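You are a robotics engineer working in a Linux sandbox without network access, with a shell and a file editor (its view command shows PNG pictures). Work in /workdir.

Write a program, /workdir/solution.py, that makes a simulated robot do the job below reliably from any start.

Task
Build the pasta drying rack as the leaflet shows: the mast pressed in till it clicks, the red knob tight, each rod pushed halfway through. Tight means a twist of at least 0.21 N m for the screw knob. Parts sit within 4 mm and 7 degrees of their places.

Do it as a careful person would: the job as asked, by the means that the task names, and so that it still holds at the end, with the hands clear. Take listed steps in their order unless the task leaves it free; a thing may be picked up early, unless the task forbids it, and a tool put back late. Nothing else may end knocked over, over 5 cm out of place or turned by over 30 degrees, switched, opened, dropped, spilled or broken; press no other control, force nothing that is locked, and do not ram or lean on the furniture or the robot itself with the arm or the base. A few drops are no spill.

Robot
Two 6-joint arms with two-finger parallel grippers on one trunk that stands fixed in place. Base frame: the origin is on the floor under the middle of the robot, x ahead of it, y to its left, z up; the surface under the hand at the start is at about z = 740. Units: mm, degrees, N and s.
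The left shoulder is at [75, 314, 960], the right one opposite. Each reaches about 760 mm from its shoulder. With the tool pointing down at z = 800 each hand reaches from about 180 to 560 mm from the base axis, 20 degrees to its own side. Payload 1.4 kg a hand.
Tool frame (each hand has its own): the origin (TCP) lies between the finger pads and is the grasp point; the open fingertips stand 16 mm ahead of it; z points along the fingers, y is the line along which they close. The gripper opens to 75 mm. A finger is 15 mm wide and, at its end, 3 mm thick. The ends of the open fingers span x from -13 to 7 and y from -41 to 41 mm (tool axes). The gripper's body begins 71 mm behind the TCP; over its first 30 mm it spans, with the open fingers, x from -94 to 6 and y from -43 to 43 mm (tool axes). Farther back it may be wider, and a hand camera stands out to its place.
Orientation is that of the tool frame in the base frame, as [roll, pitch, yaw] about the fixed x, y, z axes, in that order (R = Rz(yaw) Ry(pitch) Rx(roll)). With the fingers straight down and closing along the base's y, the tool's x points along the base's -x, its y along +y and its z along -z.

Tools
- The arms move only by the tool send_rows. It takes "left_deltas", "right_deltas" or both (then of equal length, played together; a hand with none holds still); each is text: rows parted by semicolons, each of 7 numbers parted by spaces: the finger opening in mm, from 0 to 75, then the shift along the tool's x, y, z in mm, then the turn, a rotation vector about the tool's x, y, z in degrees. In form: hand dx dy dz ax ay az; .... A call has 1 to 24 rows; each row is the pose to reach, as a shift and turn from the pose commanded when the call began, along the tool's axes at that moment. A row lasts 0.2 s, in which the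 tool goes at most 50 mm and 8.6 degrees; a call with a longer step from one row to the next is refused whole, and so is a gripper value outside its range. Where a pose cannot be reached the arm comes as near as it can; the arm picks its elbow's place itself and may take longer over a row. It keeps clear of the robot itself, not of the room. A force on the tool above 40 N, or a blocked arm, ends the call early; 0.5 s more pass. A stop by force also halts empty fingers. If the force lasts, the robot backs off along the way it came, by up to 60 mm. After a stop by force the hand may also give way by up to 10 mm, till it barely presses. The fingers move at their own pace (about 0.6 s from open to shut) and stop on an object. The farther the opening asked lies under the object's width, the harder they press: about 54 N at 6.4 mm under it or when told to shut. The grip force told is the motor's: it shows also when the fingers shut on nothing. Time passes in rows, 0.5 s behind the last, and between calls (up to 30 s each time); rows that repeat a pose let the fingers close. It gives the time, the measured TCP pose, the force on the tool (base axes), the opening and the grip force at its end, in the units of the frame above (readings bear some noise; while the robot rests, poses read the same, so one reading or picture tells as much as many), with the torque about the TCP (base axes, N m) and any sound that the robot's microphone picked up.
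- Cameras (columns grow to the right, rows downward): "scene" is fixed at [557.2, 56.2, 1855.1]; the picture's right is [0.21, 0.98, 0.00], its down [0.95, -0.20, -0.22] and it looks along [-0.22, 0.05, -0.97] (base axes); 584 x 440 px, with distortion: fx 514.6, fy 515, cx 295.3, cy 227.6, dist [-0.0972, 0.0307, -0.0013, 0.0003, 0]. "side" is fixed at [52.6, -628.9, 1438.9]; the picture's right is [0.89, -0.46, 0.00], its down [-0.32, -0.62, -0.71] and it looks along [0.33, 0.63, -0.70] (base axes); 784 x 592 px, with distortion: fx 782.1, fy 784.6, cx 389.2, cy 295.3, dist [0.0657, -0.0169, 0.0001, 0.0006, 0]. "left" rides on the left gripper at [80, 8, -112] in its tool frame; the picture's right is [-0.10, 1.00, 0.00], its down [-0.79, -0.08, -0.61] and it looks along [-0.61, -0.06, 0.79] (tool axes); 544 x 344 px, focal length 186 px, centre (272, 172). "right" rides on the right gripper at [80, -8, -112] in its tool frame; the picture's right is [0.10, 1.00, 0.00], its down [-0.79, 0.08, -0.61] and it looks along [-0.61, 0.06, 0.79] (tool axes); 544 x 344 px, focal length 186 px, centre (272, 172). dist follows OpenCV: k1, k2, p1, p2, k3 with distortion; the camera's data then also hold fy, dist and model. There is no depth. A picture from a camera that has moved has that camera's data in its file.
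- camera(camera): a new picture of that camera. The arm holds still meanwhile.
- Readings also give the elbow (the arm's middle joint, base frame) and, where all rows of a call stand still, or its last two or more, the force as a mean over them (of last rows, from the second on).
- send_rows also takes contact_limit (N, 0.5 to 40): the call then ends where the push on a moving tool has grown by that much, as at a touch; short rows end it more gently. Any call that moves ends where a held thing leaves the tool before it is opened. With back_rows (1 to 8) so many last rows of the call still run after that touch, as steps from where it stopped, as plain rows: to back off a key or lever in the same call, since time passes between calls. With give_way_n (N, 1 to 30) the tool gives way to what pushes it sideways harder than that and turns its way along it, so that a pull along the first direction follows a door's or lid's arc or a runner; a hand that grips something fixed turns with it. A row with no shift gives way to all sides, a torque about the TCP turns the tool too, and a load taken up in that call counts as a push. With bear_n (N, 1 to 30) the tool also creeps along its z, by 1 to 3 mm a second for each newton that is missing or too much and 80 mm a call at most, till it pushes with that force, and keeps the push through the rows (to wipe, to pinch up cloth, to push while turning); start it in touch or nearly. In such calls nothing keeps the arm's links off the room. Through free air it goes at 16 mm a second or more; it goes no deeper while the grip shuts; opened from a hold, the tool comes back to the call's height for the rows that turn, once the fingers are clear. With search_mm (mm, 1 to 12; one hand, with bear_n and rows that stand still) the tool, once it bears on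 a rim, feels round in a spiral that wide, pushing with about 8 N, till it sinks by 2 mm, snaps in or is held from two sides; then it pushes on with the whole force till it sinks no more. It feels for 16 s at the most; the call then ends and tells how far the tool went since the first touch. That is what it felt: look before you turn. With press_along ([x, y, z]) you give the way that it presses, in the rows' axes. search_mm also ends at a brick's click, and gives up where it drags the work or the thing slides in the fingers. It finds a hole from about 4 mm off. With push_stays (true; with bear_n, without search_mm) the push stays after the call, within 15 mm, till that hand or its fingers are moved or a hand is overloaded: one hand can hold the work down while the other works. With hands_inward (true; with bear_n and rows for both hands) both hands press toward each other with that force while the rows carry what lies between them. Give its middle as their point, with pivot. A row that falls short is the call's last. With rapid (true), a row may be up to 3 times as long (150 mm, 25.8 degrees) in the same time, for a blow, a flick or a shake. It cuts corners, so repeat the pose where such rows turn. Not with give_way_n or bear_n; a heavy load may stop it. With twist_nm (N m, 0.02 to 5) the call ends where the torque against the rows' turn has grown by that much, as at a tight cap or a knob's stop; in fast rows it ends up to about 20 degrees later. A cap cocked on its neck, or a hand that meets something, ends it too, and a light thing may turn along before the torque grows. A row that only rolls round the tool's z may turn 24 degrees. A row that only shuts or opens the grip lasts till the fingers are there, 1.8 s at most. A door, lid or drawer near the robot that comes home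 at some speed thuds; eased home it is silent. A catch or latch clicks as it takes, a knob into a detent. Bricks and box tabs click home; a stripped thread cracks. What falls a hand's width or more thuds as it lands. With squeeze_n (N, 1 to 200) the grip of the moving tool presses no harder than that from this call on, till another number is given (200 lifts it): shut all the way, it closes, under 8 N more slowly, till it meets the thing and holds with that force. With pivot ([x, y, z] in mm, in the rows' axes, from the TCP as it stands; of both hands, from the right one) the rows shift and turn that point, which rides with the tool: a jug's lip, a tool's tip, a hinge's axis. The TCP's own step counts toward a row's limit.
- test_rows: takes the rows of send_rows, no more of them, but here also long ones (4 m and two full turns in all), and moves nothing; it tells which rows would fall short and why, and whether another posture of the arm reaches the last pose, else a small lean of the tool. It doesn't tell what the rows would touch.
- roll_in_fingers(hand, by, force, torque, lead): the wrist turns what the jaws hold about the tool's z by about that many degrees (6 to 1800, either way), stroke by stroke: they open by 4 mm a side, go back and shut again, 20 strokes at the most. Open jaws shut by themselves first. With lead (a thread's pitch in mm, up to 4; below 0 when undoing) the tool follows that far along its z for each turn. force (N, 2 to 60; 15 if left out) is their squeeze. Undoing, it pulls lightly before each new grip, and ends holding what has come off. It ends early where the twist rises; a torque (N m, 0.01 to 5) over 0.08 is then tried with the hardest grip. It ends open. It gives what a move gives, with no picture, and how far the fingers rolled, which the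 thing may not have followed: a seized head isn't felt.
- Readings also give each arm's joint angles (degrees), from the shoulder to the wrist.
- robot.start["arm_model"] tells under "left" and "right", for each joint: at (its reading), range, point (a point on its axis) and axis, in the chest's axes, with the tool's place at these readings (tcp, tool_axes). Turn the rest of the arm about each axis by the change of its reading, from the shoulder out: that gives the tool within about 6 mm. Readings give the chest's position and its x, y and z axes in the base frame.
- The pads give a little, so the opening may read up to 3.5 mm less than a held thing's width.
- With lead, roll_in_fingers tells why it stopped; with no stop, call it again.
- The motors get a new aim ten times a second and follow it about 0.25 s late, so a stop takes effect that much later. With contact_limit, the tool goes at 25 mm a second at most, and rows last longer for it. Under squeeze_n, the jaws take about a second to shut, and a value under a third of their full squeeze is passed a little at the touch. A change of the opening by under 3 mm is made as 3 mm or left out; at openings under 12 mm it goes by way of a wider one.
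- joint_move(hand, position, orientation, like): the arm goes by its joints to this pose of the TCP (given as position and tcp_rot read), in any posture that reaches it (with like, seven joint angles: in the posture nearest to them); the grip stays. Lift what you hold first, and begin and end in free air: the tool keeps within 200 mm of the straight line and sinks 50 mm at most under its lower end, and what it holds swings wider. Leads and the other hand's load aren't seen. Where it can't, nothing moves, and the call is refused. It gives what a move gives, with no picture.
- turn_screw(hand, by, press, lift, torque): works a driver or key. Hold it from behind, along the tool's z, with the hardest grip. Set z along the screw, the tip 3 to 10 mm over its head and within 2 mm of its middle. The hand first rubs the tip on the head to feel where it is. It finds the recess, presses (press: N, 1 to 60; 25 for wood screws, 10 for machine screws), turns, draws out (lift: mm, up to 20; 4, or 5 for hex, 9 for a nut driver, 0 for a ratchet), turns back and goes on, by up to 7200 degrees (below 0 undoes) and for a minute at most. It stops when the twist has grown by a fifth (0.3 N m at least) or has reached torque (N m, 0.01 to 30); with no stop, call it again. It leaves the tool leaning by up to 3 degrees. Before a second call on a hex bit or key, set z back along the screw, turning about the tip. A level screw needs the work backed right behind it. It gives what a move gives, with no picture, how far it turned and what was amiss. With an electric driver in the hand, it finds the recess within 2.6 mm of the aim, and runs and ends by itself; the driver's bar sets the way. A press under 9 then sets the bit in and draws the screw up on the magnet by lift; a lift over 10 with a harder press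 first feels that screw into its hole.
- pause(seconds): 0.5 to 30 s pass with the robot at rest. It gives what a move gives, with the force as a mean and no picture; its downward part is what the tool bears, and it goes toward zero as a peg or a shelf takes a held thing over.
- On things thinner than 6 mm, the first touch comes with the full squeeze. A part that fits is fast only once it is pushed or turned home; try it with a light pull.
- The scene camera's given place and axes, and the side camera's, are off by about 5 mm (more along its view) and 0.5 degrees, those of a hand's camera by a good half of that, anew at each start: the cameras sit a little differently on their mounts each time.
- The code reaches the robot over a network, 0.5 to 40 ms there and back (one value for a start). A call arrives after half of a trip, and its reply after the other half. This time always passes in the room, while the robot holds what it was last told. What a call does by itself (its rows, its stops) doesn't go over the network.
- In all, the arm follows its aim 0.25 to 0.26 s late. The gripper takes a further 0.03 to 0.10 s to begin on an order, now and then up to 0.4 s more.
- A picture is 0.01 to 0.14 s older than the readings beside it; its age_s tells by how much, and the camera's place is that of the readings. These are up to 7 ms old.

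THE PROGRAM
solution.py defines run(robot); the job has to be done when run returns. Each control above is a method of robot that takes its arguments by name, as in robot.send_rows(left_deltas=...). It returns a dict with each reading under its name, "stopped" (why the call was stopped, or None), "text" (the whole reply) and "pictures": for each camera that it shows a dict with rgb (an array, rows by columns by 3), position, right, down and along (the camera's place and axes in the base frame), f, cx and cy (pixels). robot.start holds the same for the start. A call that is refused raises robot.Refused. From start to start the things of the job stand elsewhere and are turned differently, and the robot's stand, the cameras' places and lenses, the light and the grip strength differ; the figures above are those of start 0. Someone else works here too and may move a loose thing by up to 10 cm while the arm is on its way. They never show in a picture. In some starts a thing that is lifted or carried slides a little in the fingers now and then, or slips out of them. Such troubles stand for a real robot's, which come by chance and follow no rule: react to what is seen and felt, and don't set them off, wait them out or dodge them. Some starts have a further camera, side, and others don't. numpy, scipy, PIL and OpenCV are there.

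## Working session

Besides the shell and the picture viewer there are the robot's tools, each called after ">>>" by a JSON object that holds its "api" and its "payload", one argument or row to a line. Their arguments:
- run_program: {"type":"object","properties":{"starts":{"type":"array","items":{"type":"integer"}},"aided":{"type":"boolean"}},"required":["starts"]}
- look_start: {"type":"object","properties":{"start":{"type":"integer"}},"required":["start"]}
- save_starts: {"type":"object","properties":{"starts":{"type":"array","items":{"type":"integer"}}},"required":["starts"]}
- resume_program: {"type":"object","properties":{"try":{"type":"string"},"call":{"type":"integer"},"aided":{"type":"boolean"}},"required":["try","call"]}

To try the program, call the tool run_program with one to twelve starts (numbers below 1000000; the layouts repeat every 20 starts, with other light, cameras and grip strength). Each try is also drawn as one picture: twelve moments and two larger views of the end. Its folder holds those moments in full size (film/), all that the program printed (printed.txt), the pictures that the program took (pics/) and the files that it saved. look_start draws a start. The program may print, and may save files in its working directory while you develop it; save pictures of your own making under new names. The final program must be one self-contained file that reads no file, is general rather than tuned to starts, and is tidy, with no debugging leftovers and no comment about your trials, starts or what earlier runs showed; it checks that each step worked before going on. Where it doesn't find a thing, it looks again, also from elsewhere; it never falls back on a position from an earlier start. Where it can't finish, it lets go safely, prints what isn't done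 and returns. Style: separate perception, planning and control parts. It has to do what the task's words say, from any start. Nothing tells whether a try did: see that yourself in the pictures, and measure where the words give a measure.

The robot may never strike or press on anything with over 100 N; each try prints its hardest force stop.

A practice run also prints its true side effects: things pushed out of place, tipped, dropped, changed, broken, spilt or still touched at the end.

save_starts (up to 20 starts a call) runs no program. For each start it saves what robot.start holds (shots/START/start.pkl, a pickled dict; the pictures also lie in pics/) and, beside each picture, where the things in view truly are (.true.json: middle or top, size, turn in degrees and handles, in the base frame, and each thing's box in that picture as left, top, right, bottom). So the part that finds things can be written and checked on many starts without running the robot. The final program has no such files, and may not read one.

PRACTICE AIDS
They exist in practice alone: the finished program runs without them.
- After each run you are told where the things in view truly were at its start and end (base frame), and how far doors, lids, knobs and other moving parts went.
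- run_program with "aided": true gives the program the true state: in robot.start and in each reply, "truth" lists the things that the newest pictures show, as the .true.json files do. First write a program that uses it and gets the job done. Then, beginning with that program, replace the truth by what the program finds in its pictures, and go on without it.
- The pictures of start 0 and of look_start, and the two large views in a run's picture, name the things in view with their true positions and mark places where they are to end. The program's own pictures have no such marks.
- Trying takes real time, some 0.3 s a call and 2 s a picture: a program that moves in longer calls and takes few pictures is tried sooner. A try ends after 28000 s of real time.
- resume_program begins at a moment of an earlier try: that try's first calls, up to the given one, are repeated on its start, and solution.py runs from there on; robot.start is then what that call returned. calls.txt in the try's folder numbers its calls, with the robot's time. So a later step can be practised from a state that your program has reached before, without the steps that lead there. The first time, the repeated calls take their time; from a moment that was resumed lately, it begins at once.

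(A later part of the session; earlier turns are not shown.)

>>> {"api": "run_program", "payload": {
  "starts": [66,69,72,75,78,81],
  "aided": true
}}

```text
start 66: the program ran to its end; ended at 983 s after 527 calls; force stops 0; side effects: none; picture: runs/035_start66/film.png
truly, at the start (base frame, mm): marble foot middle [583.0, -31.0, 755.0], turned 2.0 degrees; short cross block middle [454.0, -120.0, 752.0], turned -115.0 degrees; drying rod middle [522.0, -267.0, 757.0], turned -70.0 degrees; drying rod middle [534.0, -301.0, 757.0], turned -70.0 degrees; square spacer middle [342.0, 282.0, 753.0], turned 167.0 degrees; medium cross block middle [542.0, 242.0, 752.0], turned 7.0 degrees; drying rod middle [546.0, -335.0, 757.0], turned -70.0 degrees; drying rod middle [559.0, -368.0, 757.0], turned -70.0 degrees; square spacer middle [463.0, 386.0, 753.0], turned 53.0 degrees; long cross block middle [576.0, 415.0, 752.0], turned -167.0 degrees; drying rod middle [571.0, -402.0, 757.0], turned -70.0 degrees; drying rod middle [584.0, -436.0, 757.0], turned -70.0 degrees; round collar middle [625.0, 153.0, 744.0], turned -14.0 degrees; rack mast middle [500.0, 92.0, 754.0], turned -91.0 degrees; screw knob middle [417.0, -19.0, 753.0], turned -175.0 degrees; rod rest middle [553.0, -352.0, 749.0], turned -70.0 degrees
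truly, at the end (base frame, mm): marble foot middle [583.0, -31.0, 755.0], turned 2.0 degrees; short cross block middle [454.0, -120.0, 752.0], turned -115.0 degrees; drying rod middle [522.0, -267.0, 757.0], turned -70.0 degrees; drying rod middle [534.0, -301.0, 757.0], turned -70.0 degrees; square spacer middle [342.0, 282.0, 753.0], turned 167.0 degrees; medium cross block middle [542.0, 242.0, 752.0], turned 7.0 degrees; drying rod middle [546.0, -335.0, 757.0], turned -70.0 degrees; drying rod middle [559.0, -368.0, 757.0], turned -70.0 degrees; square spacer middle [463.0, 386.0, 753.0], turned 53.0 degrees; long cross block middle [576.0, 415.0, 752.0], turned -167.0 degrees; drying rod middle [571.0, -402.0, 757.0], turned -70.0 degrees; drying rod middle [584.0, -436.0, 757.0], turned -70.0 degrees; round collar middle [625.0, 153.0, 744.0], turned -14.0 degrees; rack mast middle [571.0, 29.0, 784.0], turned -92.0 degrees; screw knob middle [474.0, 300.0, 753.0], turned 8.0 degrees
Not done: press the mast in; set the rack within reach; put the short block on; put the spacer on; put the medium block on; put the spacer on; put the long block on; put the collar on; set the knob on; tighten the knob; push rod 1 through the short block; push rod 2 through the short block; push rod 1 through the medium block; push rod 2 through the medium block; push rod 1 through the long block; push rod 2 through the long block; see that the rods are halfway through

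start 69: the program ran to its end; ended at 1857 s after 1516 calls; force stops 0; side effects: pr rod is still touched; picture: runs/035_start69/film.png
truly, at the start (base frame, mm): marble foot middle [488.0, -90.0, 755.0], turned 10.0 degrees; short cross block middle [593.0, 419.0, 752.0], turned -139.0 degrees; drying rod middle [547.0, -261.0, 757.0], turned -92.0 degrees; drying rod middle [545.0, -297.0, 757.0], turned -92.0 degrees; square spacer middle [730.0, 254.0, 753.0], turned 57.0 degrees; medium cross block middle [467.0, 216.0, 752.0], turned 10.0 degrees; drying rod middle [544.0, -333.0, 757.0], turned -92.0 degrees; drying rod middle [543.0, -369.0, 757.0], turned -92.0 degrees; square spacer middle [605.0, 165.0, 753.0], turned 135.0 degrees; long cross block middle [391.0, 352.0, 752.0], turned -80.0 degrees; drying rod middle [541.0, -405.0, 757.0], turned -92.0 degrees; drying rod middle [540.0, -441.0, 757.0], turned -92.0 degrees; round collar middle [350.0, -43.0, 744.0], turned -126.0 degrees; rack mast middle [514.0, 102.0, 754.0], turned -90.0 degrees; screw knob middle [532.0, 51.0, 753.0], turned -3.0 degrees; rod rest middle [543.0, -351.0, 749.0], turned -92.0 degrees
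truly, at the end (base frame, mm): marble foot middle [402.0, -32.0, 755.0], turned 72.0 degrees; short cross block middle [402.0, -32.0, 932.0], turned 166.0 degrees; drying rod middle [414.0, 9.0, 981.0], turned 72.0 degrees; drying rod middle [389.0, -72.0, 981.0], turned 71.0 degrees; square spacer middle [402.0, -33.0, 957.0], turned 72.0 degrees; medium cross block middle [403.0, -32.0, 982.0], turned 72.0 degrees; drying rod middle [163.0, -403.0, 1002.0], turned -142.0 degrees; drying rod middle [431.0, -31.0, 931.0], turned -13.0 degrees; square spacer middle [402.0, -33.0, 1007.0], turned 161.0 degrees; long cross block middle [402.0, -33.0, 1032.0], turned -18.0 degrees; drying rod middle [578.0, -364.0, 757.0], turned -80.0 degrees; drying rod middle [388.0, 29.0, 930.0], turned -14.0 degrees; round collar middle [402.0, -33.0, 1049.0], turned -165.0 degrees; rack mast middle [402.0, -32.0, 910.0], turned -108.0 degrees; screw knob middle [402.0, -32.0, 1073.0], turned -153.0 degrees
Not done: push rod 1 through the long block; push rod 2 through the long block; see that the rods are halfway through

start 72: the program ran to its end; ended at 1497 s after 1093 calls; force stops 0; side effects: none; picture: runs/035_start72/film.png
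truly, at the start (base frame, mm): marble foot middle [531.0, -51.0, 755.0], turned 174.0 degrees; short cross block middle [689.0, 61.0, 752.0], turned 3.0 degrees; drying rod middle [517.0, -171.0, 757.0], turned -91.0 degrees; drying rod middle [516.0, -207.0, 757.0], turned -91.0 degrees; square spacer middle [552.0, 251.0, 753.0], turned 72.0 degrees; medium cross block middle [545.0, 90.0, 752.0], turned -169.0 degrees; drying rod middle [516.0, -243.0, 757.0], turned -91.0 degrees; drying rod middle [515.0, -279.0, 757.0], turned -91.0 degrees; square spacer middle [444.0, 288.0, 753.0], turned 80.0 degrees; long cross block middle [491.0, 496.0, 752.0], turned 160.0 degrees; drying rod middle [515.0, -315.0, 757.0], turned -91.0 degrees; drying rod middle [514.0, -351.0, 757.0], turned -91.0 degrees; round collar middle [545.0, 388.0, 744.0], turned 21.0 degrees; rack mast middle [547.0, 182.0, 754.0], turned -83.0 degrees; screw knob middle [405.0, -47.0, 753.0], turned 84.0 degrees; rod rest middle [516.0, -261.0, 749.0], turned -91.0 degrees
truly, at the end (base frame, mm): marble foot middle [419.0, 58.0, 755.0], turned -169.0 degrees; short cross block middle [419.0, 58.0, 932.0], turned -79.0 degrees; drying rod middle [425.0, 31.0, 931.0], turned -79.0 degrees; drying rod middle [460.0, 65.0, 981.0], turned 14.0 degrees; square spacer middle [419.0, 58.0, 957.0], turned 101.0 degrees; medium cross block middle [419.0, 58.0, 982.0], turned -166.0 degrees; drying rod middle [113.0, -143.0, 51.0], turned -73.0 degrees; drying rod middle [377.0, 50.0, 982.0], turned -168.0 degrees; square spacer middle [419.0, 58.0, 1007.0], turned 13.0 degrees; long cross block middle [419.0, 58.0, 1032.0], turned 103.0 degrees; drying rod middle [414.0, 86.0, 931.0], turned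 -79.0 degrees; drying rod middle [625.0, 84.0, 745.0], turned -127.0 degrees; round collar middle [419.0, 57.0, 1049.0], turned -29.0 degrees; rack mast middle [419.0, 58.0, 910.0], turned -169.0 degrees; screw knob middle [419.0, 58.0, 1073.0], turned 63.0 degrees; rod rest middle [516.0, -261.0, 749.0], turned -91.0 degrees
Not done: push rod 1 through the long block; push rod 2 through the long block; see that the rods are halfway through

start 75: the program ran to its end; ended at 495 s after 336 calls; force stops 0; side effects: none; picture: runs/035_start75/film.png
truly, at the start (base frame, mm): marble foot middle [539.0, -101.0, 755.0], turned 48.0 degrees; short cross block middle [507.0, 374.0, 752.0], turned -82.0 degrees; drying rod middle [487.0, -269.0, 757.0], turned -78.0 degrees; drying rod middle [494.0, -304.0, 757.0], turned -78.0 degrees; square spacer middle [288.0, 207.0, 753.0], turned -61.0 degrees; medium cross block middle [533.0, 253.0, 752.0], turned 34.0 degrees; drying rod middle [501.0, -339.0, 757.0], turned -78.0 degrees; drying rod middle [509.0, -374.0, 757.0], turned -78.0 degrees; square spacer middle [399.0, 312.0, 753.0], turned -142.0 degrees; long cross block middle [385.0, 158.0, 752.0], turned 55.0 degrees; drying rod middle [516.0, -410.0, 757.0], turned -78.0 degrees; drying rod middle [523.0, -445.0, 757.0], turned -78.0 degrees; round collar middle [559.0, 112.0, 744.0], turned 56.0 degrees; rack mast middle [435.0, 44.0, 754.0], turned -94.0 degrees; screw knob middle [397.0, -164.0, 753.0], turned -3.0 degrees; rod rest middle [505.0, -357.0, 749.0], turned -78.0 degrees
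truly, at the end (base frame, mm): marble foot middle [330.0, -2.0, 755.0], turned 88.0 degrees; short cross block middle [330.0, -2.0, 932.0], turned -93.0 degrees; drying rod middle [487.0, -269.0, 757.0], turned -78.0 degrees; drying rod middle [494.0, -304.0, 757.0], turned -78.0 degrees; square spacer middle [597.0, 570.0, 753.0], turned -16.0 degrees; medium cross block middle [330.0, -2.0, 982.0], turned -3.0 degrees; drying rod middle [501.0, -339.0, 757.0], turned -78.0 degrees; drying rod middle [509.0, -374.0, 757.0], turned -78.0 degrees; square spacer middle [330.0, -2.0, 957.0], turned -93.0 degrees; long cross block middle [508.0, 309.0, 758.0], turned 22.0 degrees; drying rod middle [516.0, -410.0, 757.0], turned -78.0 degrees; drying rod middle [523.0, -445.0, 757.0], turned -78.0 degrees; round collar middle [559.0, 112.0, 744.0], turned 56.0 degrees; rack mast middle [330.0, -2.0, 910.0], turned -93.0 degrees; screw knob middle [397.0, -164.0, 753.0], turned -3.0 degrees
Not done: put the spacer on; put the long block on; put the collar on; set the knob on; tighten the knob; push rod 1 through the short block; push rod 2 through the short block; push rod 1 through the medium block; push rod 2 through the medium block; push rod 1 through the long block; push rod 2 through the long block; see that the rods are halfway through

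start 78: the program ran to its end; ended at 1721 s after 1174 calls; force stops 0; side effects: pr rod is still touched; picture: runs/035_start78/film.png
truly, at the start (base frame, mm): marble foot middle [464.0, -103.0, 755.0], turned -2.0 degrees; short cross block middle [459.0, 103.0, 752.0], turned 171.0 degrees; drying rod middle [477.0, -357.0, 757.0], turned -91.0 degrees; drying rod middle [476.0, -393.0, 757.0], turned -91.0 degrees; square spacer middle [381.0, 137.0, 753.0], turned 177.0 degrees; medium cross block middle [320.0, 313.0, 752.0], turned 153.0 degrees; drying rod middle [475.0, -429.0, 757.0], turned -91.0 degrees; drying rod middle [475.0, -465.0, 757.0], turned -91.0 degrees; square spacer middle [507.0, 191.0, 753.0], turned 24.0 degrees; long cross block middle [287.0, 120.0, 752.0], turned -133.0 degrees; drying rod middle [474.0, -501.0, 757.0], turned -91.0 degrees; drying rod middle [473.0, -537.0, 757.0], turned -91.0 degrees; round collar middle [577.0, 211.0, 744.0], turned 13.0 degrees; rack mast middle [442.0, 6.0, 754.0], turned -92.0 degrees; screw knob middle [351.0, -248.0, 753.0], turned 147.0 degrees; rod rest middle [475.0, -447.0, 749.0], turned -91.0 degrees
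truly, at the end (base frame, mm): marble foot middle [382.0, -12.0, 755.0], turned 8.0 degrees; short cross block middle [383.0, -12.0, 932.0], turned 99.0 degrees; drying rod middle [391.0, 46.0, 1031.0], turned -83.0 degrees; drying rod middle [114.0, -542.0, 1051.0], turned -168.0 degrees; square spacer middle [383.0, -11.0, 1007.0], turned 99.0 degrees; medium cross block middle [383.0, -11.0, 982.0], turned 9.0 degrees; drying rod middle [406.0, -36.0, 931.0], turned 96.0 degrees; drying rod middle [341.0, -16.0, 981.0], turned 9.0 degrees; square spacer middle [383.0, -11.0, 957.0], turned -81.0 degrees; long cross block middle [383.0, -12.0, 1032.0], turned -81.0 degrees; drying rod middle [463.0, 31.0, 928.0], turned -80.0 degrees; drying rod middle [425.0, -7.0, 981.0], turned 9.0 degrees; round collar middle [383.0, -12.0, 1049.0], turned -18.0 degrees; rack mast middle [382.0, -12.0, 910.0], turned -171.0 degrees; screw knob middle [382.0, -12.0, 1073.0], turned 130.0 degrees
Not done: push rod 2 through the long block; see that the rods are halfway through

start 81: the program ran to its end; ended at 1136 s after 690 calls; force stops 0; side effects: pr spacer on the floor; picture: runs/035_start81/film.png
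truly, at the start (base frame, mm): marble foot middle [286.0, -90.0, 755.0], turned 95.0 degrees; short cross block middle [210.0, 246.0, 752.0], turned 88.0 degrees; drying rod middle [395.0, -290.0, 757.0], turned -120.0 degrees; drying rod middle [376.0, -321.0, 757.0], turned -120.0 degrees; square spacer middle [347.0, 409.0, 753.0], turned 72.0 degrees; medium cross block middle [551.0, 155.0, 752.0], turned 178.0 degrees; drying rod middle [358.0, -352.0, 757.0], turned -120.0 degrees; drying rod middle [340.0, -383.0, 757.0], turned -120.0 degrees; square spacer middle [273.0, 197.0, 753.0], turned -105.0 degrees; long cross block middle [406.0, 280.0, 752.0], turned 160.0 degrees; drying rod middle [322.0, -414.0, 757.0], turned -120.0 degrees; drying rod middle [303.0, -445.0, 757.0], turned -120.0 degrees; round collar middle [515.0, 365.0, 744.0], turned -130.0 degrees; rack mast middle [352.0, 54.0, 754.0], turned -84.0 degrees; screw knob middle [490.0, -34.0, 753.0], turned -119.0 degrees; rod rest middle [349.0, -367.0, 749.0], turned -120.0 degrees
truly, at the end (base frame, mm): marble foot middle [347.0, 13.0, 755.0], turned 92.0 degrees; short cross block middle [347.0, 13.0, 932.0], turned -88.0 degrees; drying rod middle [395.0, -290.0, 757.0], turned -120.0 degrees; drying rod middle [376.0, -321.0, 757.0], turned -120.0 degrees; square spacer middle [347.0, 13.0, 957.0], turned 93.0 degrees; medium cross block middle [348.0, 13.0, 982.0], turned -178.0 degrees; drying rod middle [358.0, -352.0, 757.0], turned -120.0 degrees; drying rod middle [340.0, -383.0, 757.0], turned -120.0 degrees; square spacer middle [29.0, 438.0, 13.0], turned -39.0 degrees; long cross block middle [540.0, 289.0, 752.0], turned 174.0 degrees; drying rod middle [322.0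, -414.0, 757.0], turned -120.0 degrees; drying rod middle [303.0, -445.0, 757.0], turned -120.0 degrees; round collar middle [515.0, 365.0, 744.0], turned -130.0 degrees; rack mast middle [347.0, 13.0, 910.0], turned 2.0 degrees; screw knob middle [490.0, -34.0, 753.0], turned -119.0 degrees; rod rest middle [349.0, -367.0, 749.0], turned -120.0 degrees
Not done: put the spacer on; put the long block on; put the collar on; set the knob on; tighten the knob; push rod 1 through the short block; push rod 2 through the short block; push rod 1 through the medium block; push rod 2 through the medium block; push rod 1 through the long block; push rod 2 through the long block; see that the rods are halfway through
```

```bash
cd /workdir; for d in runs/035_start*; do echo "== $d"; grep -h "DROP\|LANDED\|SETBACK" $d/log.txt | grep -v "test drop" | sed "s/array//g; s/\.00//g; s/\['attempt'.*//" | cut -c1-250 | awk '/DROP/{printf "%s ",$0; next} {print}' | cut -c1-230 | sed 's/LANDED.*(\[\([^]]*\)\]\(, [-0-9]*, [0-9]*\))\]$/&/' | awk '{k=$0; sub(/^ *[0-9]+ +[0-9.]+ /,"",k); if(k!=p)print; p=k}'; done > tmp/o.txt; wc tmp/o.txt; grep -v "DROP rod" tmp/o.txt | cut -c1-190
```

```text
   89  1933 11170 tmp/o.txt
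== runs/035_start66
  27   51.6 DROP knob take 7 [408.35 -19.50 792.96] [0.01 -0 1]   30   54.0 LANDED [(([412, -19, 753]), -176, 0)]
  37   67.7 SETBACK at 'make room for the rack': the knob has been moved  
  72  120.5 DROP mast go 6 [561.02 36.28 853.70] [0.96 -0.02 0.29]   75  123.0 LANDED [(([571, 29, 784]), -92, 90)]
 141  249.9 SETBACK at 'press the mast in': the mast can't be found  
== runs/035_start69
  26   50.0 DROP mast go 6 [575.59 55.97 842.97] [0.90 -0.16 0.41]   29   52.4 LANDED [(([569, 64, 754]), -33, 90)]
 100  142.8 DROP collar go 9 [447.55 65.40 886.08] [0.01 -0.04 1]  103  145.4 LANDED [(([440, 66, 744]), -125, 0)]
 120  173.4 DROP knob go 9 [520.49 280.35 796.16] [0.01 -0.01 1]  123  175.8 LANDED [(([515, 273, 753]), 15, 0)]
 175  250.8 DROP short block go 9 [594.75 287.76 913.90] [0.13 -0.05 0.99]  178  253.4 LANDED [(([566, 270, 752]), -136, 0)]
 236  335.2 DROP spacer take 6 [736.09 257.72 788.20] [0.02 -0 1]  239  337.8 LANDED [(([729, 253, 753]), 57, 0), (([605, 165, 753]), 135, 0)]
 292  412.6 DROP medium block go 7 [476.82 156.68 949.62] [-0.01 0.03 1]  295  415.2 LANDED [(([455, 166, 752]), 8, 0)]
 358  497.2 DROP spacer take 7 [611.90 164.43 790.46] [0 0.01 1]  361  499.6 LANDED [(([581, 139, 754]), 135, 90)]
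 376  524.3 SETBACK at 'put the spacer on': the spacer doesn't lie as it seemed to  
 436  615.2 DROP long block go 9 [463.13 217.77 999.67] [-0.01 -0.09 1]  439  617.8 LANDED [(([452, 216, 752]), -73, 0)]
 666  851.5 SETBACK at 'set the knob on': the knob doesn't go in  
 972 1155.2 SETBACK at 'set the knob on': out of reach  
1396 1702.2 SETBACK at 'push rod 1 through the long block': the rack has been moved  
1491 1828.0 SETBACK at 'push rod 1 through the long block': out of reach  
1495 1833.0 SETBACK at 'push rod 1 through the long block': no place for the rod  
== runs/035_start72
  25   48.8 DROP medium block take 7 [544.15 93.24 791.80] [0.01 -0.01 1]   28   51.5 LANDED [(([543, 93, 752]), -165, 0)]
  44   76.1 DROP short block go 7 [666.86 241.04 827.02] [0.13 -0.12 0.98]   47   78.6 LANDED [(([659, 230, 752]), 7, 0)]
  81  124.6 DROP mast go 7 [583.90 93.66 828.67] [0.96 -0.11 0.24]   84  127.2 LANDED [(([591, 89, 754]), -103, 90)]
 161  227.0 DROP knob go 9 [468.08 172.90 809.86] [0.03 -0.03 1]  164  229.7 LANDED [(([471, 173, 753]), 67, 0)]
 233  332.4 DROP spacer go 9 [501.96 163.07 965.44] [0 -0.04 1]  236  334.9 LANDED [(([552, 251, 753]), 72, 0), (([629, 108, 754]), 176, 90)]
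 252  356.1 DROP spacer go 7 [540.11 165.32 952.46] [0 -0.04 1]  255  358.7 LANDED [(([388, 353, 753]), -105, 0), (([629, 108, 754]), 176, 90)]
 342  489.2 SETBACK at 'put the spacer on': the spacer doesn't lie as it seemed to  
 401  574.6 DROP long block take 6 [489.46 494.63 795.01] [-0.02 0.01 1]  404  577.4 LANDED [(([490, 494, 752]), 164, 0)]
 457  650.9 DROP collar go 7 [546.66 265.09 929.53] [-0.02 -0 1]  460  653.5 LANDED [(([550, 265, 744]), 6, 0)]
 532  751.6 SETBACK at 'push rod 1 through the short block': no clear path to fold the arm  
 557  784.6 SETBACK at 'push rod 1 through the short block': stopped in row 6 (right hand): the held thing left the tool; the commanded pose is now the measured one  
 761 1069.8 SETBACK at 'push rod 1 through the medium block': the rod doesn't lie as it seemed to  
 792 1122.0 SETBACK at 'push rod 1 through the medium block': stopped in row 18 (left hand): the held thing left the tool; the commanded pose is now the measured one  
1047 1411.1 SETBACK at 'push rod 1 through the long block': stopped in row 12 (left hand): the held thing left the tool; the commanded pose is now the measured one  
1078 1469.9 SETBACK at 'push rod 1 through the long block': the rod can't be gripped  
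== runs/035_start75
  28   55.3 DROP mast go 9 [393.92 -30.56 795.68] [0.77 0.59 -0.24]   31   58.2 LANDED [(([402, -48, 754]), 7, 90)]
 100  159.3 DROP short block go 9 [500.75 266.28 861.58] [0.33 0.26 0.91]  103  161.9 LANDED [(([482, 298, 752]), -63, 0)]
 145  220.8 DROP spacer take 7 [395.28 315.29 797.55] [-0.02 0.02 1]  148  223.4 LANDED [(([288, 207, 753]), -61, 0), (([404, 239, 754]), -65, 90)]
 163  247.8 SETBACK at 'put the spacer on': the spacer doesn't lie as it seemed to  
 176  269.0 DROP spacer go 7 [381.47 131.24 932.92] [-0.02 -0.01 1]  179  271.6 LANDED [(([378, 129, 777]), -71, 0), (([402, 238, 754]), 1, 90)]
 215  336.5 DROP long block go 9 [520.42 284.95 808.97] [0.05 0.07 1]  218  339.1 LANDED [(([508, 309, 758]), 22, 90)]
 270  417.7 DROP medium block go 7 [507.40 198.40 934.44] [-0.04 0.11 0.99]  273  420.4 LANDED [(([502, 198, 752]), 17, 0)]
 315  470.1 SETBACK at 'put the spacer on': the spacer can't be gripped  
== runs/035_start78
  33   67.3 DROP mast take 6 [446.28 9.97 792.65] [1 -0.03 -0.01]   36   69.8 LANDED [(([443, 10, 754]), -92, 90)]
 106  164.8 DROP short block go 6 [444.47 72.67 953.16] [-0.01 -0.02 1]  109  167.3 LANDED [(([477, 131, 752]), 103, 180)]
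 155  233.2 DROP spacer go 6 [514.24 103.39 922.65] [-0.07 0.02 1]  158  235.7 LANDED [(([381, 137, 753]), 177, 0), (([513, 48, 753]), -29, 180)]
 175  267.6 DROP spacer take 7 [382.28 138.89 792.57] [-0.02 0.02 1]  178  270.2 LANDED [(([409, 125, 754]), -7, 90), (([513, 48, 753]), -29, 180)]
 186  285.2 SETBACK at 'put the spacer on': the spacer has been moved  
 198  300.9 SETBACK at 'put the spacer on': the spacer doesn't lie as it seemed to  
 249  368.9 DROP medium block take 7 [318.44 315.29 794.57] [0.01 0 1]  252  371.6 LANDED [(([316, 309, 752]), 150, 0)]
 334  499.6 DROP long block go 7 [285.96 114.03 986.07] [-0.16 -0.35 0.92]  337  502.3 LANDED [(([295, 118, 752]), -131, 0)]
 383  577.6 DROP collar go 6 [557.21 122.30 906.36] [0.06 0.02 1]  386  580.8 LANDED [(([552, 115, 744]), -12, 0)]
 440  649.0 DROP knob take 9 [363.18 -242.38 789.73] [-0.01 -0.01 1]  443  651.7 LANDED [(([355, -244, 753]), 148, 0)]
 825 1207.7 SETBACK at 'push rod 1 through the long block': the rack has been moved  
 939 1355.2 SETBACK at 'push rod 2 through the long block': stopped in row 6 (right hand): the held thing left the tool; the commanded pose is now the measured one  
 957 1380.0 SETBACK at 'push rod 2 through the long block': stopped in row 7 (right hand): the held thing left the tool; the commanded pose is now the measured one  
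1010 1460.0 SETBACK at 'push rod 2 through the long block': the rack has been moved  
1133 1651.6 SETBACK at 'push rod 2 through the long block': no place for the rod  
1170 1709.0 SETBACK at 'push rod 2 through the long block': the rack has been moved  
== runs/035_start81
  27   52.6 DROP mast go 7 [368.06 0.88 845.85] [0.94 -0.10 0.31]   30   55.1 LANDED [(([376, 14, 754]), -95, 90)]
 105  168.2 SETBACK at 'put the short block on': the spacer has been moved  
 127  212.3 DROP short block take 9 [275.80 244.38 797.49] [-0 0.01 1]  130  215.0 LANDED [(([272, 242, 752]), 84, 0)]
 201  328.3 DROP spacer go 7 [410.85 335.23 837.84] [0.20 0.10 0.97]  204  330.8 LANDED [(([384, 334, 754]), 44, 90), (([247, 133, 753]), -112, 0)]
 222  357.6 DROP spacer go 7 [268.62 45.67 963.30] [-0.15 -0.22 0.96]  225  360.1 LANDED [(([384, 334, 754]), 44, 90), (([29, 438, 13]), -39, 180)]
 255  411.3 DROP long block go 7 [546.86 292.52 805.31] [-0.02 0 1]  258  414.0 LANDED [(([540, 289, 752]), 174, 0)]
 342  550.8 DROP medium block go 9 [451.58 111.49 1015.83] [0.04 0.03 1]  345  553.3 LANDED [(([451, 88, 758]), 123, 90)]
 436  702.8 SETBACK at 'put the spacer on': the spacer can't be found  
```

```bash
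cd /workdir; for s in 69 72 78; do echo == $s; grep -h "DROP rod\|LANDED\|SETBACK\|DONE push" runs/035_start$s/log.txt | grep -v "test drop" | sed "s/array//g; s/\.00//g; s/\['attempt'.*//; s/; the commanded.*//" | awk '/DROP rod/{f=1} f' | sed 's/((\[/[/g; s/\])/]/g' | cut -c1-250 | awk '{k=$0; sub(/^ *[0-9]+ +[0-9.]+ /,"",k); if(k!=p)print; p=k}'; done
```

```text
== 69
1026 1228.7 DROP rod take 6 [554.15 -439.14 798.54] [-1 0.03 0]
1029 1231.2 LANDED [[547, -261, 757], -92, 90), [545, -297, 757], -92, 90), [544, -333, 757], -92, 90), [543, -369, 757], -92, 90), [541, -405, 757], -92, 90), [542, -442, 757], -92, 90)]
1080 1296.7 DONE push rod 1 through the short block
1087 1308.7 DROP rod take 7 [551.84 -370.41 798.28] [-1 0.03 0.01]
1090 1311.1 LANDED [[546, -262, 757], -92, 90), [545, -297, 757], -92, 90), [544, -333, 757], -92, 90), [541, -370, 757], -92, 90), [541, -405, 757], -92, 90)]
1158 1385.6 DONE push rod 2 through the short block
1169 1400.6 DROP rod go 7 [575.57 -311.14 856.97] [-0.86 -0.47 -0.18]
1172 1403.0 LANDED [[546, -262, 757], -92, 90), [545, -297, 757], -92, 90), [544, -333, 757], -92, 90), [555, -286, 766], -62, 90)]
1206 1460.2 DROP rod take 6 [555.70 -258.43 801.08] [-1 0.02 0]
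1209 1462.6 LANDED [[545, -261, 757], -92, 90), [545, -297, 757], -92, 90), [544, -333, 757], -92, 90), [578, -364, 757], -80, 90)]
1261 1522.8 DONE push rod 1 through the medium block
1271 1538.1 DROP rod go 9 [517.06 -215.45 876.15] [-0.76 -0.65 -0.02]
1274 1540.5 LANDED [[447, -156, 745], 132, 90), [544, -333, 757], -92, 90), [578, -363, 757], -80, 90)]
1331 1612.3 DONE push rod 2 through the medium block
1341 1631.0 DROP rod go 6 [548.21 -202.73 914.84] [-0.99 -0.13 -0.11]
1344 1633.5 LANDED [[536, -206, 745], -83, 90), [578, -364, 757], -80, 90)]
1396 1702.2 SETBACK at 'push rod 1 through the long block': the rack has been moved  
1491 1828.0 SETBACK at 'push rod 1 through the long block': out of reach  
1495 1833.0 SETBACK at 'push rod 1 through the long block': no place for the rod  
== 72
 539  761.8 DROP rod go 6 [406.48 -181.04 1147.53] [-0.93 -0.32 -0.20]
 542  764.3 LANDED [[517, -171, 757], -91, 90), [516, -207, 757], -91, 90), [516, -243, 757], -91, 90), [515, -279, 757], -91, 90), [515, -315, 757], -91, 90), [550, -256, 767], -4, 90)]
 557  784.6 SETBACK at 'push rod 1 through the short block': stopped in row 6 (right hand): the held thing left the tool
 574  811.4 DROP rod go 6 [457.91 -155.34 823.31] [-0.97 -0.17 0.20]
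 577  813.9 LANDED [[517, -171, 757], -91, 90), [516, -207, 757], -91, 90), [516, -243, 757], -91, 90), [516, -279, 757], -91, 90), [447, -124, 745], 88, 90), [580, -89, 757], -40, 84)]
 593  837.1 DROP rod go 7 [424.17 -102.65 871.49] [-0.95 -0.29 0.12]
 596  839.6 LANDED [[517, -171, 757], -91, 90), [516, -207, 757], -91, 90), [516, -243, 757], -91, 90), [396, -29, 745], -78, 90), [447, -118, 745], 88, 90), [580, -89, 757], -40, 84)]
 647  904.4 DONE push rod 1 through the short block
 679  960.5 DROP rod take 7 [514.28 -169.46 797.43] [-1 0 0.01]
 682  963.0 LANDED [[513, -171, 757], -91, 90), [516, -207, 757], -91, 90), [516, -243, 757], -91, 90), [395, -26, 745], -78, 90), [559, -108, 758], -38, 84)]
 733 1021.7 DONE push rod 2 through the short block
 761 1069.8 SETBACK at 'push rod 1 through the medium block': the rod doesn't lie as it seemed to  
 792 1122.0 SETBACK at 'push rod 1 through the medium block': stopped in row 18 (left hand): the held thing left the tool
 804 1139.1 DROP rod take 7 [517.61 -206.07 801.17] [-1 0.01 -0.01]
 807 1141.6 LANDED [[517, -207, 757], -91, 90), [516, -243, 757], -91, 90), [394, -26, 745], -78, 90), [634, 80, 745], -127, 90)]
 959 1289.1 DONE push rod 1 through the medium block
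1013 1359.2 DONE push rod 2 through the medium block
1025 1379.0 DROP rod go 7 [512.52 -123.21 957.57] [-1 0.01 0.01]
1028 1381.5 LANDED [[505, -128, 745], -91, 90), [634, 80, 745], -127, 90)]
1047 1411.1 SETBACK at 'push rod 1 through the long block': stopped in row 12 (left hand): the held thing left the tool
1078 1469.9 SETBACK at 'push rod 1 through the long block': the rod can't be gripped  
== 78
 490  727.4 DROP rod take 9 [486.32 -492.89 797.74] [-1 -0.01 0.01]
 493  729.9 LANDED [[477, -357, 757], -91, 90), [476, -393, 757], -91, 90), [475, -429, 757], -91, 90), [475, -465, 757], -91, 90), [475, -501, 757], -91, 90), [473, -537, 757], -91, 90)]
 511  763.2 DROP rod go 7 [571.77 -288.30 920.86] [-0.95 -0.14 -0.28]
 514  765.7 LANDED [[476, -357, 757], -91, 90), [476, -393, 757], -91, 90), [522, -243, 745], 102, 90), [475, -465, 757], -91, 90), [475, -501, 757], -91, 90), [474, -537, 757], -91, 90)]
 527  788.2 DROP rod take 7 [485 -353.73 800.23] [-1 -0 0.01]
 530  790.7 LANDED [[475, -357, 757], -91, 90), [476, -393, 757], -91, 90), [522, -243, 745], 102, 90), [475, -465, 757], -91, 90), [475, -501, 757], -91, 90), [473, -537, 757], -91, 90)]
 605  903.9 DONE push rod 1 through the short block
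 653  972.0 DONE push rod 2 through the short block
 662  985.8 DROP rod take 7 [489.55 -529.90 802.86] [-1 -0.01 -0.02]
 665  988.3 LANDED [[475, -358, 757], -91, 90), [476, -393, 757], -91, 90), [475, -465, 757], -91, 90), [472, -537, 757], -91, 90)]
 714 1052.5 DONE push rod 1 through the medium block
 723 1065.5 DROP rod take 7 [488.08 -457.49 798.58] [-1 -0 0]
 726 1068.0 LANDED [[475, -358, 757], -91, 90), [476, -393, 757], -91, 90), [475, -466, 757], -91, 90)]
 778 1139.0 DONE push rod 2 through the medium block
 825 1207.7 SETBACK at 'push rod 1 through the long block': the rack has been moved  
 909 1311.3 DONE push rod 1 through the long block
 919 1327.8 DROP rod go 9 [445.86 -209.64 973.99] [-0.98 0.04 -0.19]
 922 1330.3 LANDED [[439, -216, 745], -95, 90)]
 939 1355.2 SETBACK at 'push rod 2 through the long block': stopped in row 6 (right hand): the held thing left the tool
 957 1380.0 SETBACK at 'push rod 2 through the long block': stopped in row 7 (right hand): the held thing left the tool
1010 1460.0 SETBACK at 'push rod 2 through the long block': the rack has been moved  
1133 1651.6 SETBACK at 'push rod 2 through the long block': no place for the rod  
1170 1709.0 SETBACK at 'push rod 2 through the long block': the rack has been moved  
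```

```bash
cd /workdir; cat src/e_finder.py; sed -n 1,127p src/b_parts.py | grep -n "" | sed -n 60,127p | cut -d: -f2-
```

```text
# =====================================================================================
# Perception: finding parts that lie on the table
# =====================================================================================

CELL = 3.0
WHOLE_TABLE = (90.0, -850.0), (1080.0, 850.0)
LYING_SIGMA = np.array([6, 6, 0.15, 0.1, 0.1, 8])


@functools.cache
def probes(lie):
    """Points round a lying part's footprint (less the mast's steel stud), just inside and just outside it: (sector, point, xy)."""
    half = int(lie.size[:2].max() / 2) + 12
    footprint = np.zeros((2 * half + 1, 2 * half + 1), np.uint8)
    for solid in SHAPES[lie.kind].solids[:-1 if lie.kind == "mast" else None]:
        corners = np.round(place(lie.pose, solid.corners)[:, :2] + half).astype(np.int32)
        cv2.fillConvexPoly(footprint, cv2.convexHull(corners), 1)
    rings = []
    for image, gap in ((footprint, 3.5), (1 - footprint, 5.0)):
        ring = np.argwhere(np.abs(cv2.distanceTransform(image, cv2.DIST_L2, 5) - gap - 0.5) <= 0.5)[:, ::-1] - half
        length, width = lie.size[:2] / 2
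        at_end = np.abs(ring[:, 0]) - length > np.abs(ring[:, 1]) - width - 1
        quarter = 2 + (ring[:, 0] > 0) + 2 * (ring[:, 1] > 0)
        sector = np.where(at_end, ring[:, 0] > 0, quarter)
        if lie.kind == "mast":
            sector = np.where((ring[:, 0] < ring[:, 0].min() + 9) | (ring[:, 0] > ring[:, 0].max() - 9), ring[:, 0] > 0, quarter)
        members = [ring[sector == k] for k in range(6)]
        members = [m[np.argsort(np.arctan2(*(m - m.mean(0) * 0.5).T))] for m in members]
        rings.append(np.array([m[((np.arange(6) + 0.5) * len(m) / 6).astype(int)] for m in members]))
    return rings


class TopView:
    """A picture laid flat at several heights over a part of the table, less what known things hide."""

    def __init__(self, picture, known, window=WHOLE_TABLE):
        self.picture, self.known, self.origin = picture, list(known), np.array(window[0])
        self.grid = np.stack(np.meshgrid(*(np.arange(low, high, CELL) for low, high in zip(*window)), indexing="ij"), -1)
        coarse = np.stack(np.meshgrid(*(np.arange(1.0, size, 3) for size in picture.size)), -1)
        eye, spots = picture.pose[:3, 3], picture.on_plane(coarse, TABLE_Z)
        spots = eye + unit(spots - eye) * np.minimum(np.linalg.norm(spots - eye, axis=1), 2500)[:, None]
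        small = [body for body in known if body.kind != "leaflet"]
        masks = hidden(eye, spots, picture.screens + [b for b in known if b.kind == "leaflet"], 3), hidden(eye, spots, small, 1)
        self.screened, self.taken = (cv2.resize(mask.reshape(coarse.shape[:2]).astype(np.float32), tuple(picture.size))
                                     for mask in masks)
        self._pixels = {}

    def flat(self, image, height):
        if height not in self._pixels:
            pixels, inside = self.picture.project(np.dstack([self.grid, np.full(self.grid.shape[:2], height)]))
            self._pixels[height] = np.where(inside[..., None], pixels, -9).astype(np.float32)
        return cv2.remap(image, self._pixels[height], None, cv2.INTER_LINEAR)

    def mat(self):
        return self.flat(self.picture.likeness(MAT) * (1 - self.screened), TABLE_Z)

    def table_span(self):
        """The least and the greatest x and y of the largest stretch of table top; None if there is none."""
        mat = cv2.morphologyEx((self.mat() > 0.6).astype(np.uint8), cv2.MORPH_OPEN, np.ones((7, 7)))
        labels = cv2.connectedComponents(cv2.dilate(mat | (self.flat(self.screened, TABLE_Z) > 0.5), np.ones((9, 9))))[1]
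        if not mat.any():
            return None
        cells = np.argwhere(mat & (labels == np.bincount(labels[mat > 0]).argmax()))
        return self.origin + CELL * np.percentile(cells, (0.05, 99.95), axis=0)

    def leaflet(self, table):
        """The leaflet, by its white sheet with the table top before it and beside it; None if it doesn't show."""
        mat, paper = (self.picture.likeness(material) * (1 - self.screened) for material in (MAT, MARBLE))
        pad, across = 100, np.linspace(-200, 200, 21)
        floor, sheet = np.pad(self.flat(mat - paper, TABLE_Z), pad), np.pad(self.flat(paper - mat, TABLE_Z + 10), pad)
        cells = np.argwhere((np.roll(floor, 3, 0) > 0.4) & (np.roll(sheet, -4, 0) > 0.3))
        ahead = self.origin[0] + CELL * (cells[:, 0] - pad)
        cells = cells[(table[0, 0] + 200 < ahead) & (ahead < table[1, 0] - 90)]
        best = 0.9, None
        for yaw in np.arange(-30, 31, 1.5) if len(cells) else ():
            def mean(image, forward, aside):
                spots = np.stack(np.broadcast_arrays(forward, aside), -1) @ rot_z(yaw)[:2, :2].T
                return image[tuple((cells[:, None] + np.round(spots / CELL).astype(int)).transpose(2, 0, 1))].mean(1)
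            score = mean(floor, -7, across) + mean(sheet, 13, across) + 0.3 * mean(floor, 8, np.array([-240, -224, 224, 240]))
            if score.max() > best[0]:
                best = score.max(), shift(*self.origin + CELL * (cells[score.argmax()] - pad), TABLE_Z) @ rot_z(yaw)
        return None if best[1] is None else Body("leaflet", best[1] @ rot_y(30))

    def candidates(self, lie, count):
        """The places and turns at which the lie fits the colours best: (score, x, y, yaw)."""
        like = self.picture.likeness(SHAPES[lie.kind].material) * (1 - self.screened) * (1 - self.taken)
        low, middle, high = (self.flat(like, height) for height in lie.heights)
        unseen = 1 - self.flat(1 - self.screened, lie.heights[1])
        inside = cv2.GaussianBlur(middle, (0, 0), 0.4) + 0.3 * unseen
        outside = np.minimum(low, high) + 0.15 * unseen
        likely = cv2.dilate(middle, np.ones((7, 7) if lie.size[1] > 20 and lie.size[2] > 10 else (3, 3))) > 0.5
        likely &= cv2.blur(self.mat(), (int(lie.size[1] / CELL) + 25,) * 2) > 0.08
        cells = np.argwhere(likely)
        if not len(cells):
            return []
        pad = int(lie.size[:2].max() / CELL)
        inside, outside = np.pad(inside, pad), np.pad(outside, pad)
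        strides = np.array([inside.shape[1], 1])
        index, inside, outside = (cells + pad) @ strides, inside.ravel(), outside.ravel()
        best, best_yaw = np.zeros(len(cells)), np.zeros(len(cells))
        for yaw in np.arange(0, max(lie.period, 1), min(15, 540 / lie.size[0])):
            within, without = (np.round(ring @ rot_z(yaw)[:2, :2].T / CELL).astype(int) @ strides for ring in probes(lie))
            hopeful = np.flatnonzero(inside[index[:, None] + within[:, 3]].mean(1) > 0.45)
            at = index[hopeful, None, None]
            sectors = inside[at + within].mean(2) - outside[at + without].mean(2)
            score = 0.65 * sectors.mean(1) + 0.35 * sectors.min(1)
            better = score > best[hopeful]
            best[hopeful[better]], best_yaw[hopeful[better]] = score[better], yaw
        found, places = [], self.origin + cells * CELL
        while len(found) < count and best.max() > 0.52:
            k = best.argmax()
            found.append((best[k], *places[k], best_yaw[k]))
            off = np.abs((places - places[k]) @ rot_z(best_yaw[k])[:2, :2])
            best[(off < lie.size[:2] / 2 + 8).all(1)] = 0
        return found

    def check(self, lie, pose):
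        """Fits one candidate to the edges. Gives it, and how well its edges were found."""
        estimator, body = Estimator(), Body(lie.kind, pose)
        estimator.restart(body, pose, LYING_SIGMA, axes=shift(*body.middle))
        picture = self.picture.frozen()
        reach = int(np.clip(5 * picture.focal[0] / np.linalg.norm(body.middle - picture.pose[:3, 3]), 3, 8))
        edges = estimator.fit([picture], [body], self.known, (reach, 2))[0]
        share, count = edges.support()
        whole = Edges(picture.bare(), [body]).outline.sum()
        holes = edges.misses(0.7)[1][edges.inner] > 0.06
        share *= min(1, count / max(0.6 * whole, 8))
        return body.at(body.pose), share, holes.mean() if len(holes) > 3 else 0.8, self._filling(body)

    def _filling(self, body):
        """How well the body's colour fills its outline and how far the table top shows round it."""
        picture, eye = self.picture, self.picture.pose[:3, 3]
        corners = picture.project(place(body.pose, body.shape.corners))[0]
        low, high = np.maximum(corners.min(0) - 6, 0), np.minimum(corners.max(0) + 6, picture.size)
        if (high - low).min() < 3:
            return 0.0
        stride = max(1.0, np.sqrt(np.prod(high - low) / 4000))
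        pixels = np.stack(np.meshgrid(*(np.arange(a, b, stride) for a, b in zip(low, high))), -1)
        covered = hidden(eye, eye + 3000 * unit(picture.rays(pixels)), [body], 0).reshape(pixels.shape[:2]).astype(np.uint8)
        near, far = (cv2.dilate(covered, np.ones((n, n))) for n in (3, 7))
        plain = 1 - np.maximum(lookup(self.screened, pixels), lookup(self.taken, pixels))
        alike, mat = (lookup(picture.likeness(material), pixels) for material in (body.shape.material, MAT))
        holed = np.maximum(alike, 0.8 * (1 - mat) * ramp(lookup(picture.light, pixels), 4.2, 3.8))
        shares = [(like * area * plain).sum() / ((area * plain).sum() + 1)
                  for like, area in ((holed, covered), (np.maximum(mat, 0.65 * (1 - alike)), far - near))]
        return shares[0] * shares[1]


def overlap(a, b):
    """Whether two bodies take up the same room."""
    for one, other in ((a, b), (b, a)):
        points = np.vstack([solid.middle + (solid.corners - solid.middle) * share for solid in one.shape.solids
                            for share in np.linspace(0, 0.9, 10)])
        points = place(inverse(other.pose) @ one.pose, points)
        if min(solid.clearance(points).min() for solid in other.shape.solids) < -3:
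            return True
    return False


def find_parts(picture, kinds, known, window=WHOLE_TABLE, any_lie=False):
    """Finds as many as it can of the kinds, which may repeat. Gives (body, lie) for each."""
    kinds, found = list(kinds), []
    while kinds:
        view, offers = TopView(picture, known + [body for body, _ in found], window), []
        for lie in LIES:
            if lie.kind in kinds and (lie.usual or any_lie):
                for score, *spot in view.candidates(lie, kinds.count(lie.kind) + 2):
                    body, share, holes, filling = view.check(lie, lie.at(*spot))
                    note('   offer', lie.kind, lie.usual, body.middle, np.array([score, share, holes, filling]), level=2)  # dev
                    if share > 0.8 and holes > 0.72 and filling > 0.55:
                        offers.append((score + share + filling + 0.3 * holes + 0.05 * lie.usual, body, lie))
        before = len(found)
        for _, body, lie in sorted(offers, key=lambda offer: -offer[0]):
            if body.kind in kinds and not any(overlap(body, other) for other in known + [b for b, _ in found]):
                kinds.remove(body.kind)
                found.append((body, lie))
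        if len(found) == before:
            break
    return found

    def add_square_hole(self, width, height, up):
        for out, n in itertools.product((EX, EY, -EX, -EY), np.linspace(-0.32, 0.32, 4)):
            along = cross(EZ, out)
            self._sample((out / 2 + along * n) * width + EZ * height, along, 0, up, -out, inner=True)
        return self

    def add_round_hole(self, middle, radius, normal, count=12):
        u = unit(cross(normal, (0.6, 0.0, 0.8)))
        for a in np.radians(np.arange(count) * 360 / count):
            out = u * np.cos(a) + cross(normal, u) * np.sin(a)
            self._sample(np.asarray(middle) + out * radius, cross(normal, out), 0, normal, -out, inner=True)
        return self

    def done(self):
        rows = np.array(self._rows, float).reshape(-1, 16)
        self.point, self.along, self.face_a, self.face_b = (rows[:, k:k + 3] for k in (0, 3, 6, 9))
        self.radius, self.side = rows[:, 12], rows[:, 13]
        self.inner, self.materials = rows[:, 14] > 0, rows[:, 15].astype(int)
        self.corners = np.vstack([solid.corners for solid in self.solids])
        self.middle = (self.corners.min(0) + self.corners.max(0)) / 2
        self.size = np.ptp(self.corners, axis=0)
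        return self


def both(half):
    return -half, half


BLOCK_HEIGHT, SPACER_HEIGHT, COLLAR_HEIGHT, KNOB_HEIGHT, FOOT_HEIGHT = 24.0, 26.0, 9.0, 26.0, 30.0
BLOCK_LENGTH = {"short block": 84.0, "medium block": 112.0, "long block": 140.0}
TENON, SHOULDER, SHAFT_TOP, MAST_LENGTH = 18.5, 168.5, 291.5, 317.0
ROD_LENGTH, ROD_HOLE_INSET = 260.0, 14.0


def block_shape(length):
    shape = Shape(WOOD).add_box(both(length / 2), both(18), (0, BLOCK_HEIGHT))
    shape.add_square_hole(17.5, BLOCK_HEIGHT, EZ).add_square_hole(17.5, 0, -EZ)
    for end, side in itertools.product((1, -1), repeat=2):
        shape.add_round_hole((end * (length / 2 - ROD_HOLE_INSET), side * 18, BLOCK_HEIGHT / 2), 5.7, side * EY)
    return shape.done()


SHAPES = {name: block_shape(length) for name, length in BLOCK_LENGTH.items()}
SHAPES.update({
    "foot": Shape(MARBLE).add_box(both(70), both(70), (0, FOOT_HEIGHT), (1.5, 1.5, 1.5))
    .add_square_hole(23, FOOT_HEIGHT, EZ).done(),
    "mast": Shape(WOOD).add_box(both(10.2), both(10.2), (0, TENON), (2, 2, 0.5), top=False)
    .add_box(both(14), both(14), (TENON, SHOULDER)).add_box(both(8.2), both(8.2), (SHOULDER, SHAFT_TOP), (2.8, 2.8, 0.5), bottom=False)
    .add_drum(3.4, (SHAFT_TOP, MAST_LENGTH), 1.2, count=8, bottom=False, material=STEEL).done(),
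    "spacer": Shape(BROWN).add_box(both(14), both(14), (0, SPACER_HEIGHT))
    .add_square_hole(17.5, SPACER_HEIGHT, EZ).add_square_hole(17.5, 0, -EZ).done(),
    "collar": Shape(BROWN).add_drum(20, (0, COLLAR_HEIGHT), count=40)
    .add_round_hole((0, 0, COLLAR_HEIGHT), 4.4, EZ).add_round_hole((0, 0, 0), 4.4, -EZ).done(),
    "knob": Shape(RED).add_drum(9.8, (0, 7.8), top=False).add_drum(15.8, (7.8, 21), top=False)
    .add_drum(15.8, (18, KNOB_HEIGHT), 5.8, bottom=False).done(),
    "rod": Shape(WOOD).add_drum(5, (0, ROD_LENGTH), 1.0, count=10).done(),
    "rod rest": Shape(BROWN).add_box(both(108), (72, 88), (0, 12)).add_box(both(108), (-88, -72), (0, 12))
    .add_box(both(8), both(72), (0, 4)).done(),
    "leaflet": Shape(MARBLE).add_box((0, 2), both(212), (0, 300))
    .add_solid(Solid([(x, y, z) for x, z in ((3, 2), (3, 260), (164, 95)) for y in both(210)])).done(),
})
WEIGHTS = {"mast": 1.05, "short block": 0.4, "medium block": 0.55, "long block": 0.7, "spacer": 0.08, "collar": 0.07,
           "knob": 0.2, "rod": 0.13}
ROUND = ("collar", "knob", "rod")
KIT = ["foot", "mast", *BLOCK_LENGTH, "spacer", "spacer", "collar", "knob"] + ["rod"] * 6
```

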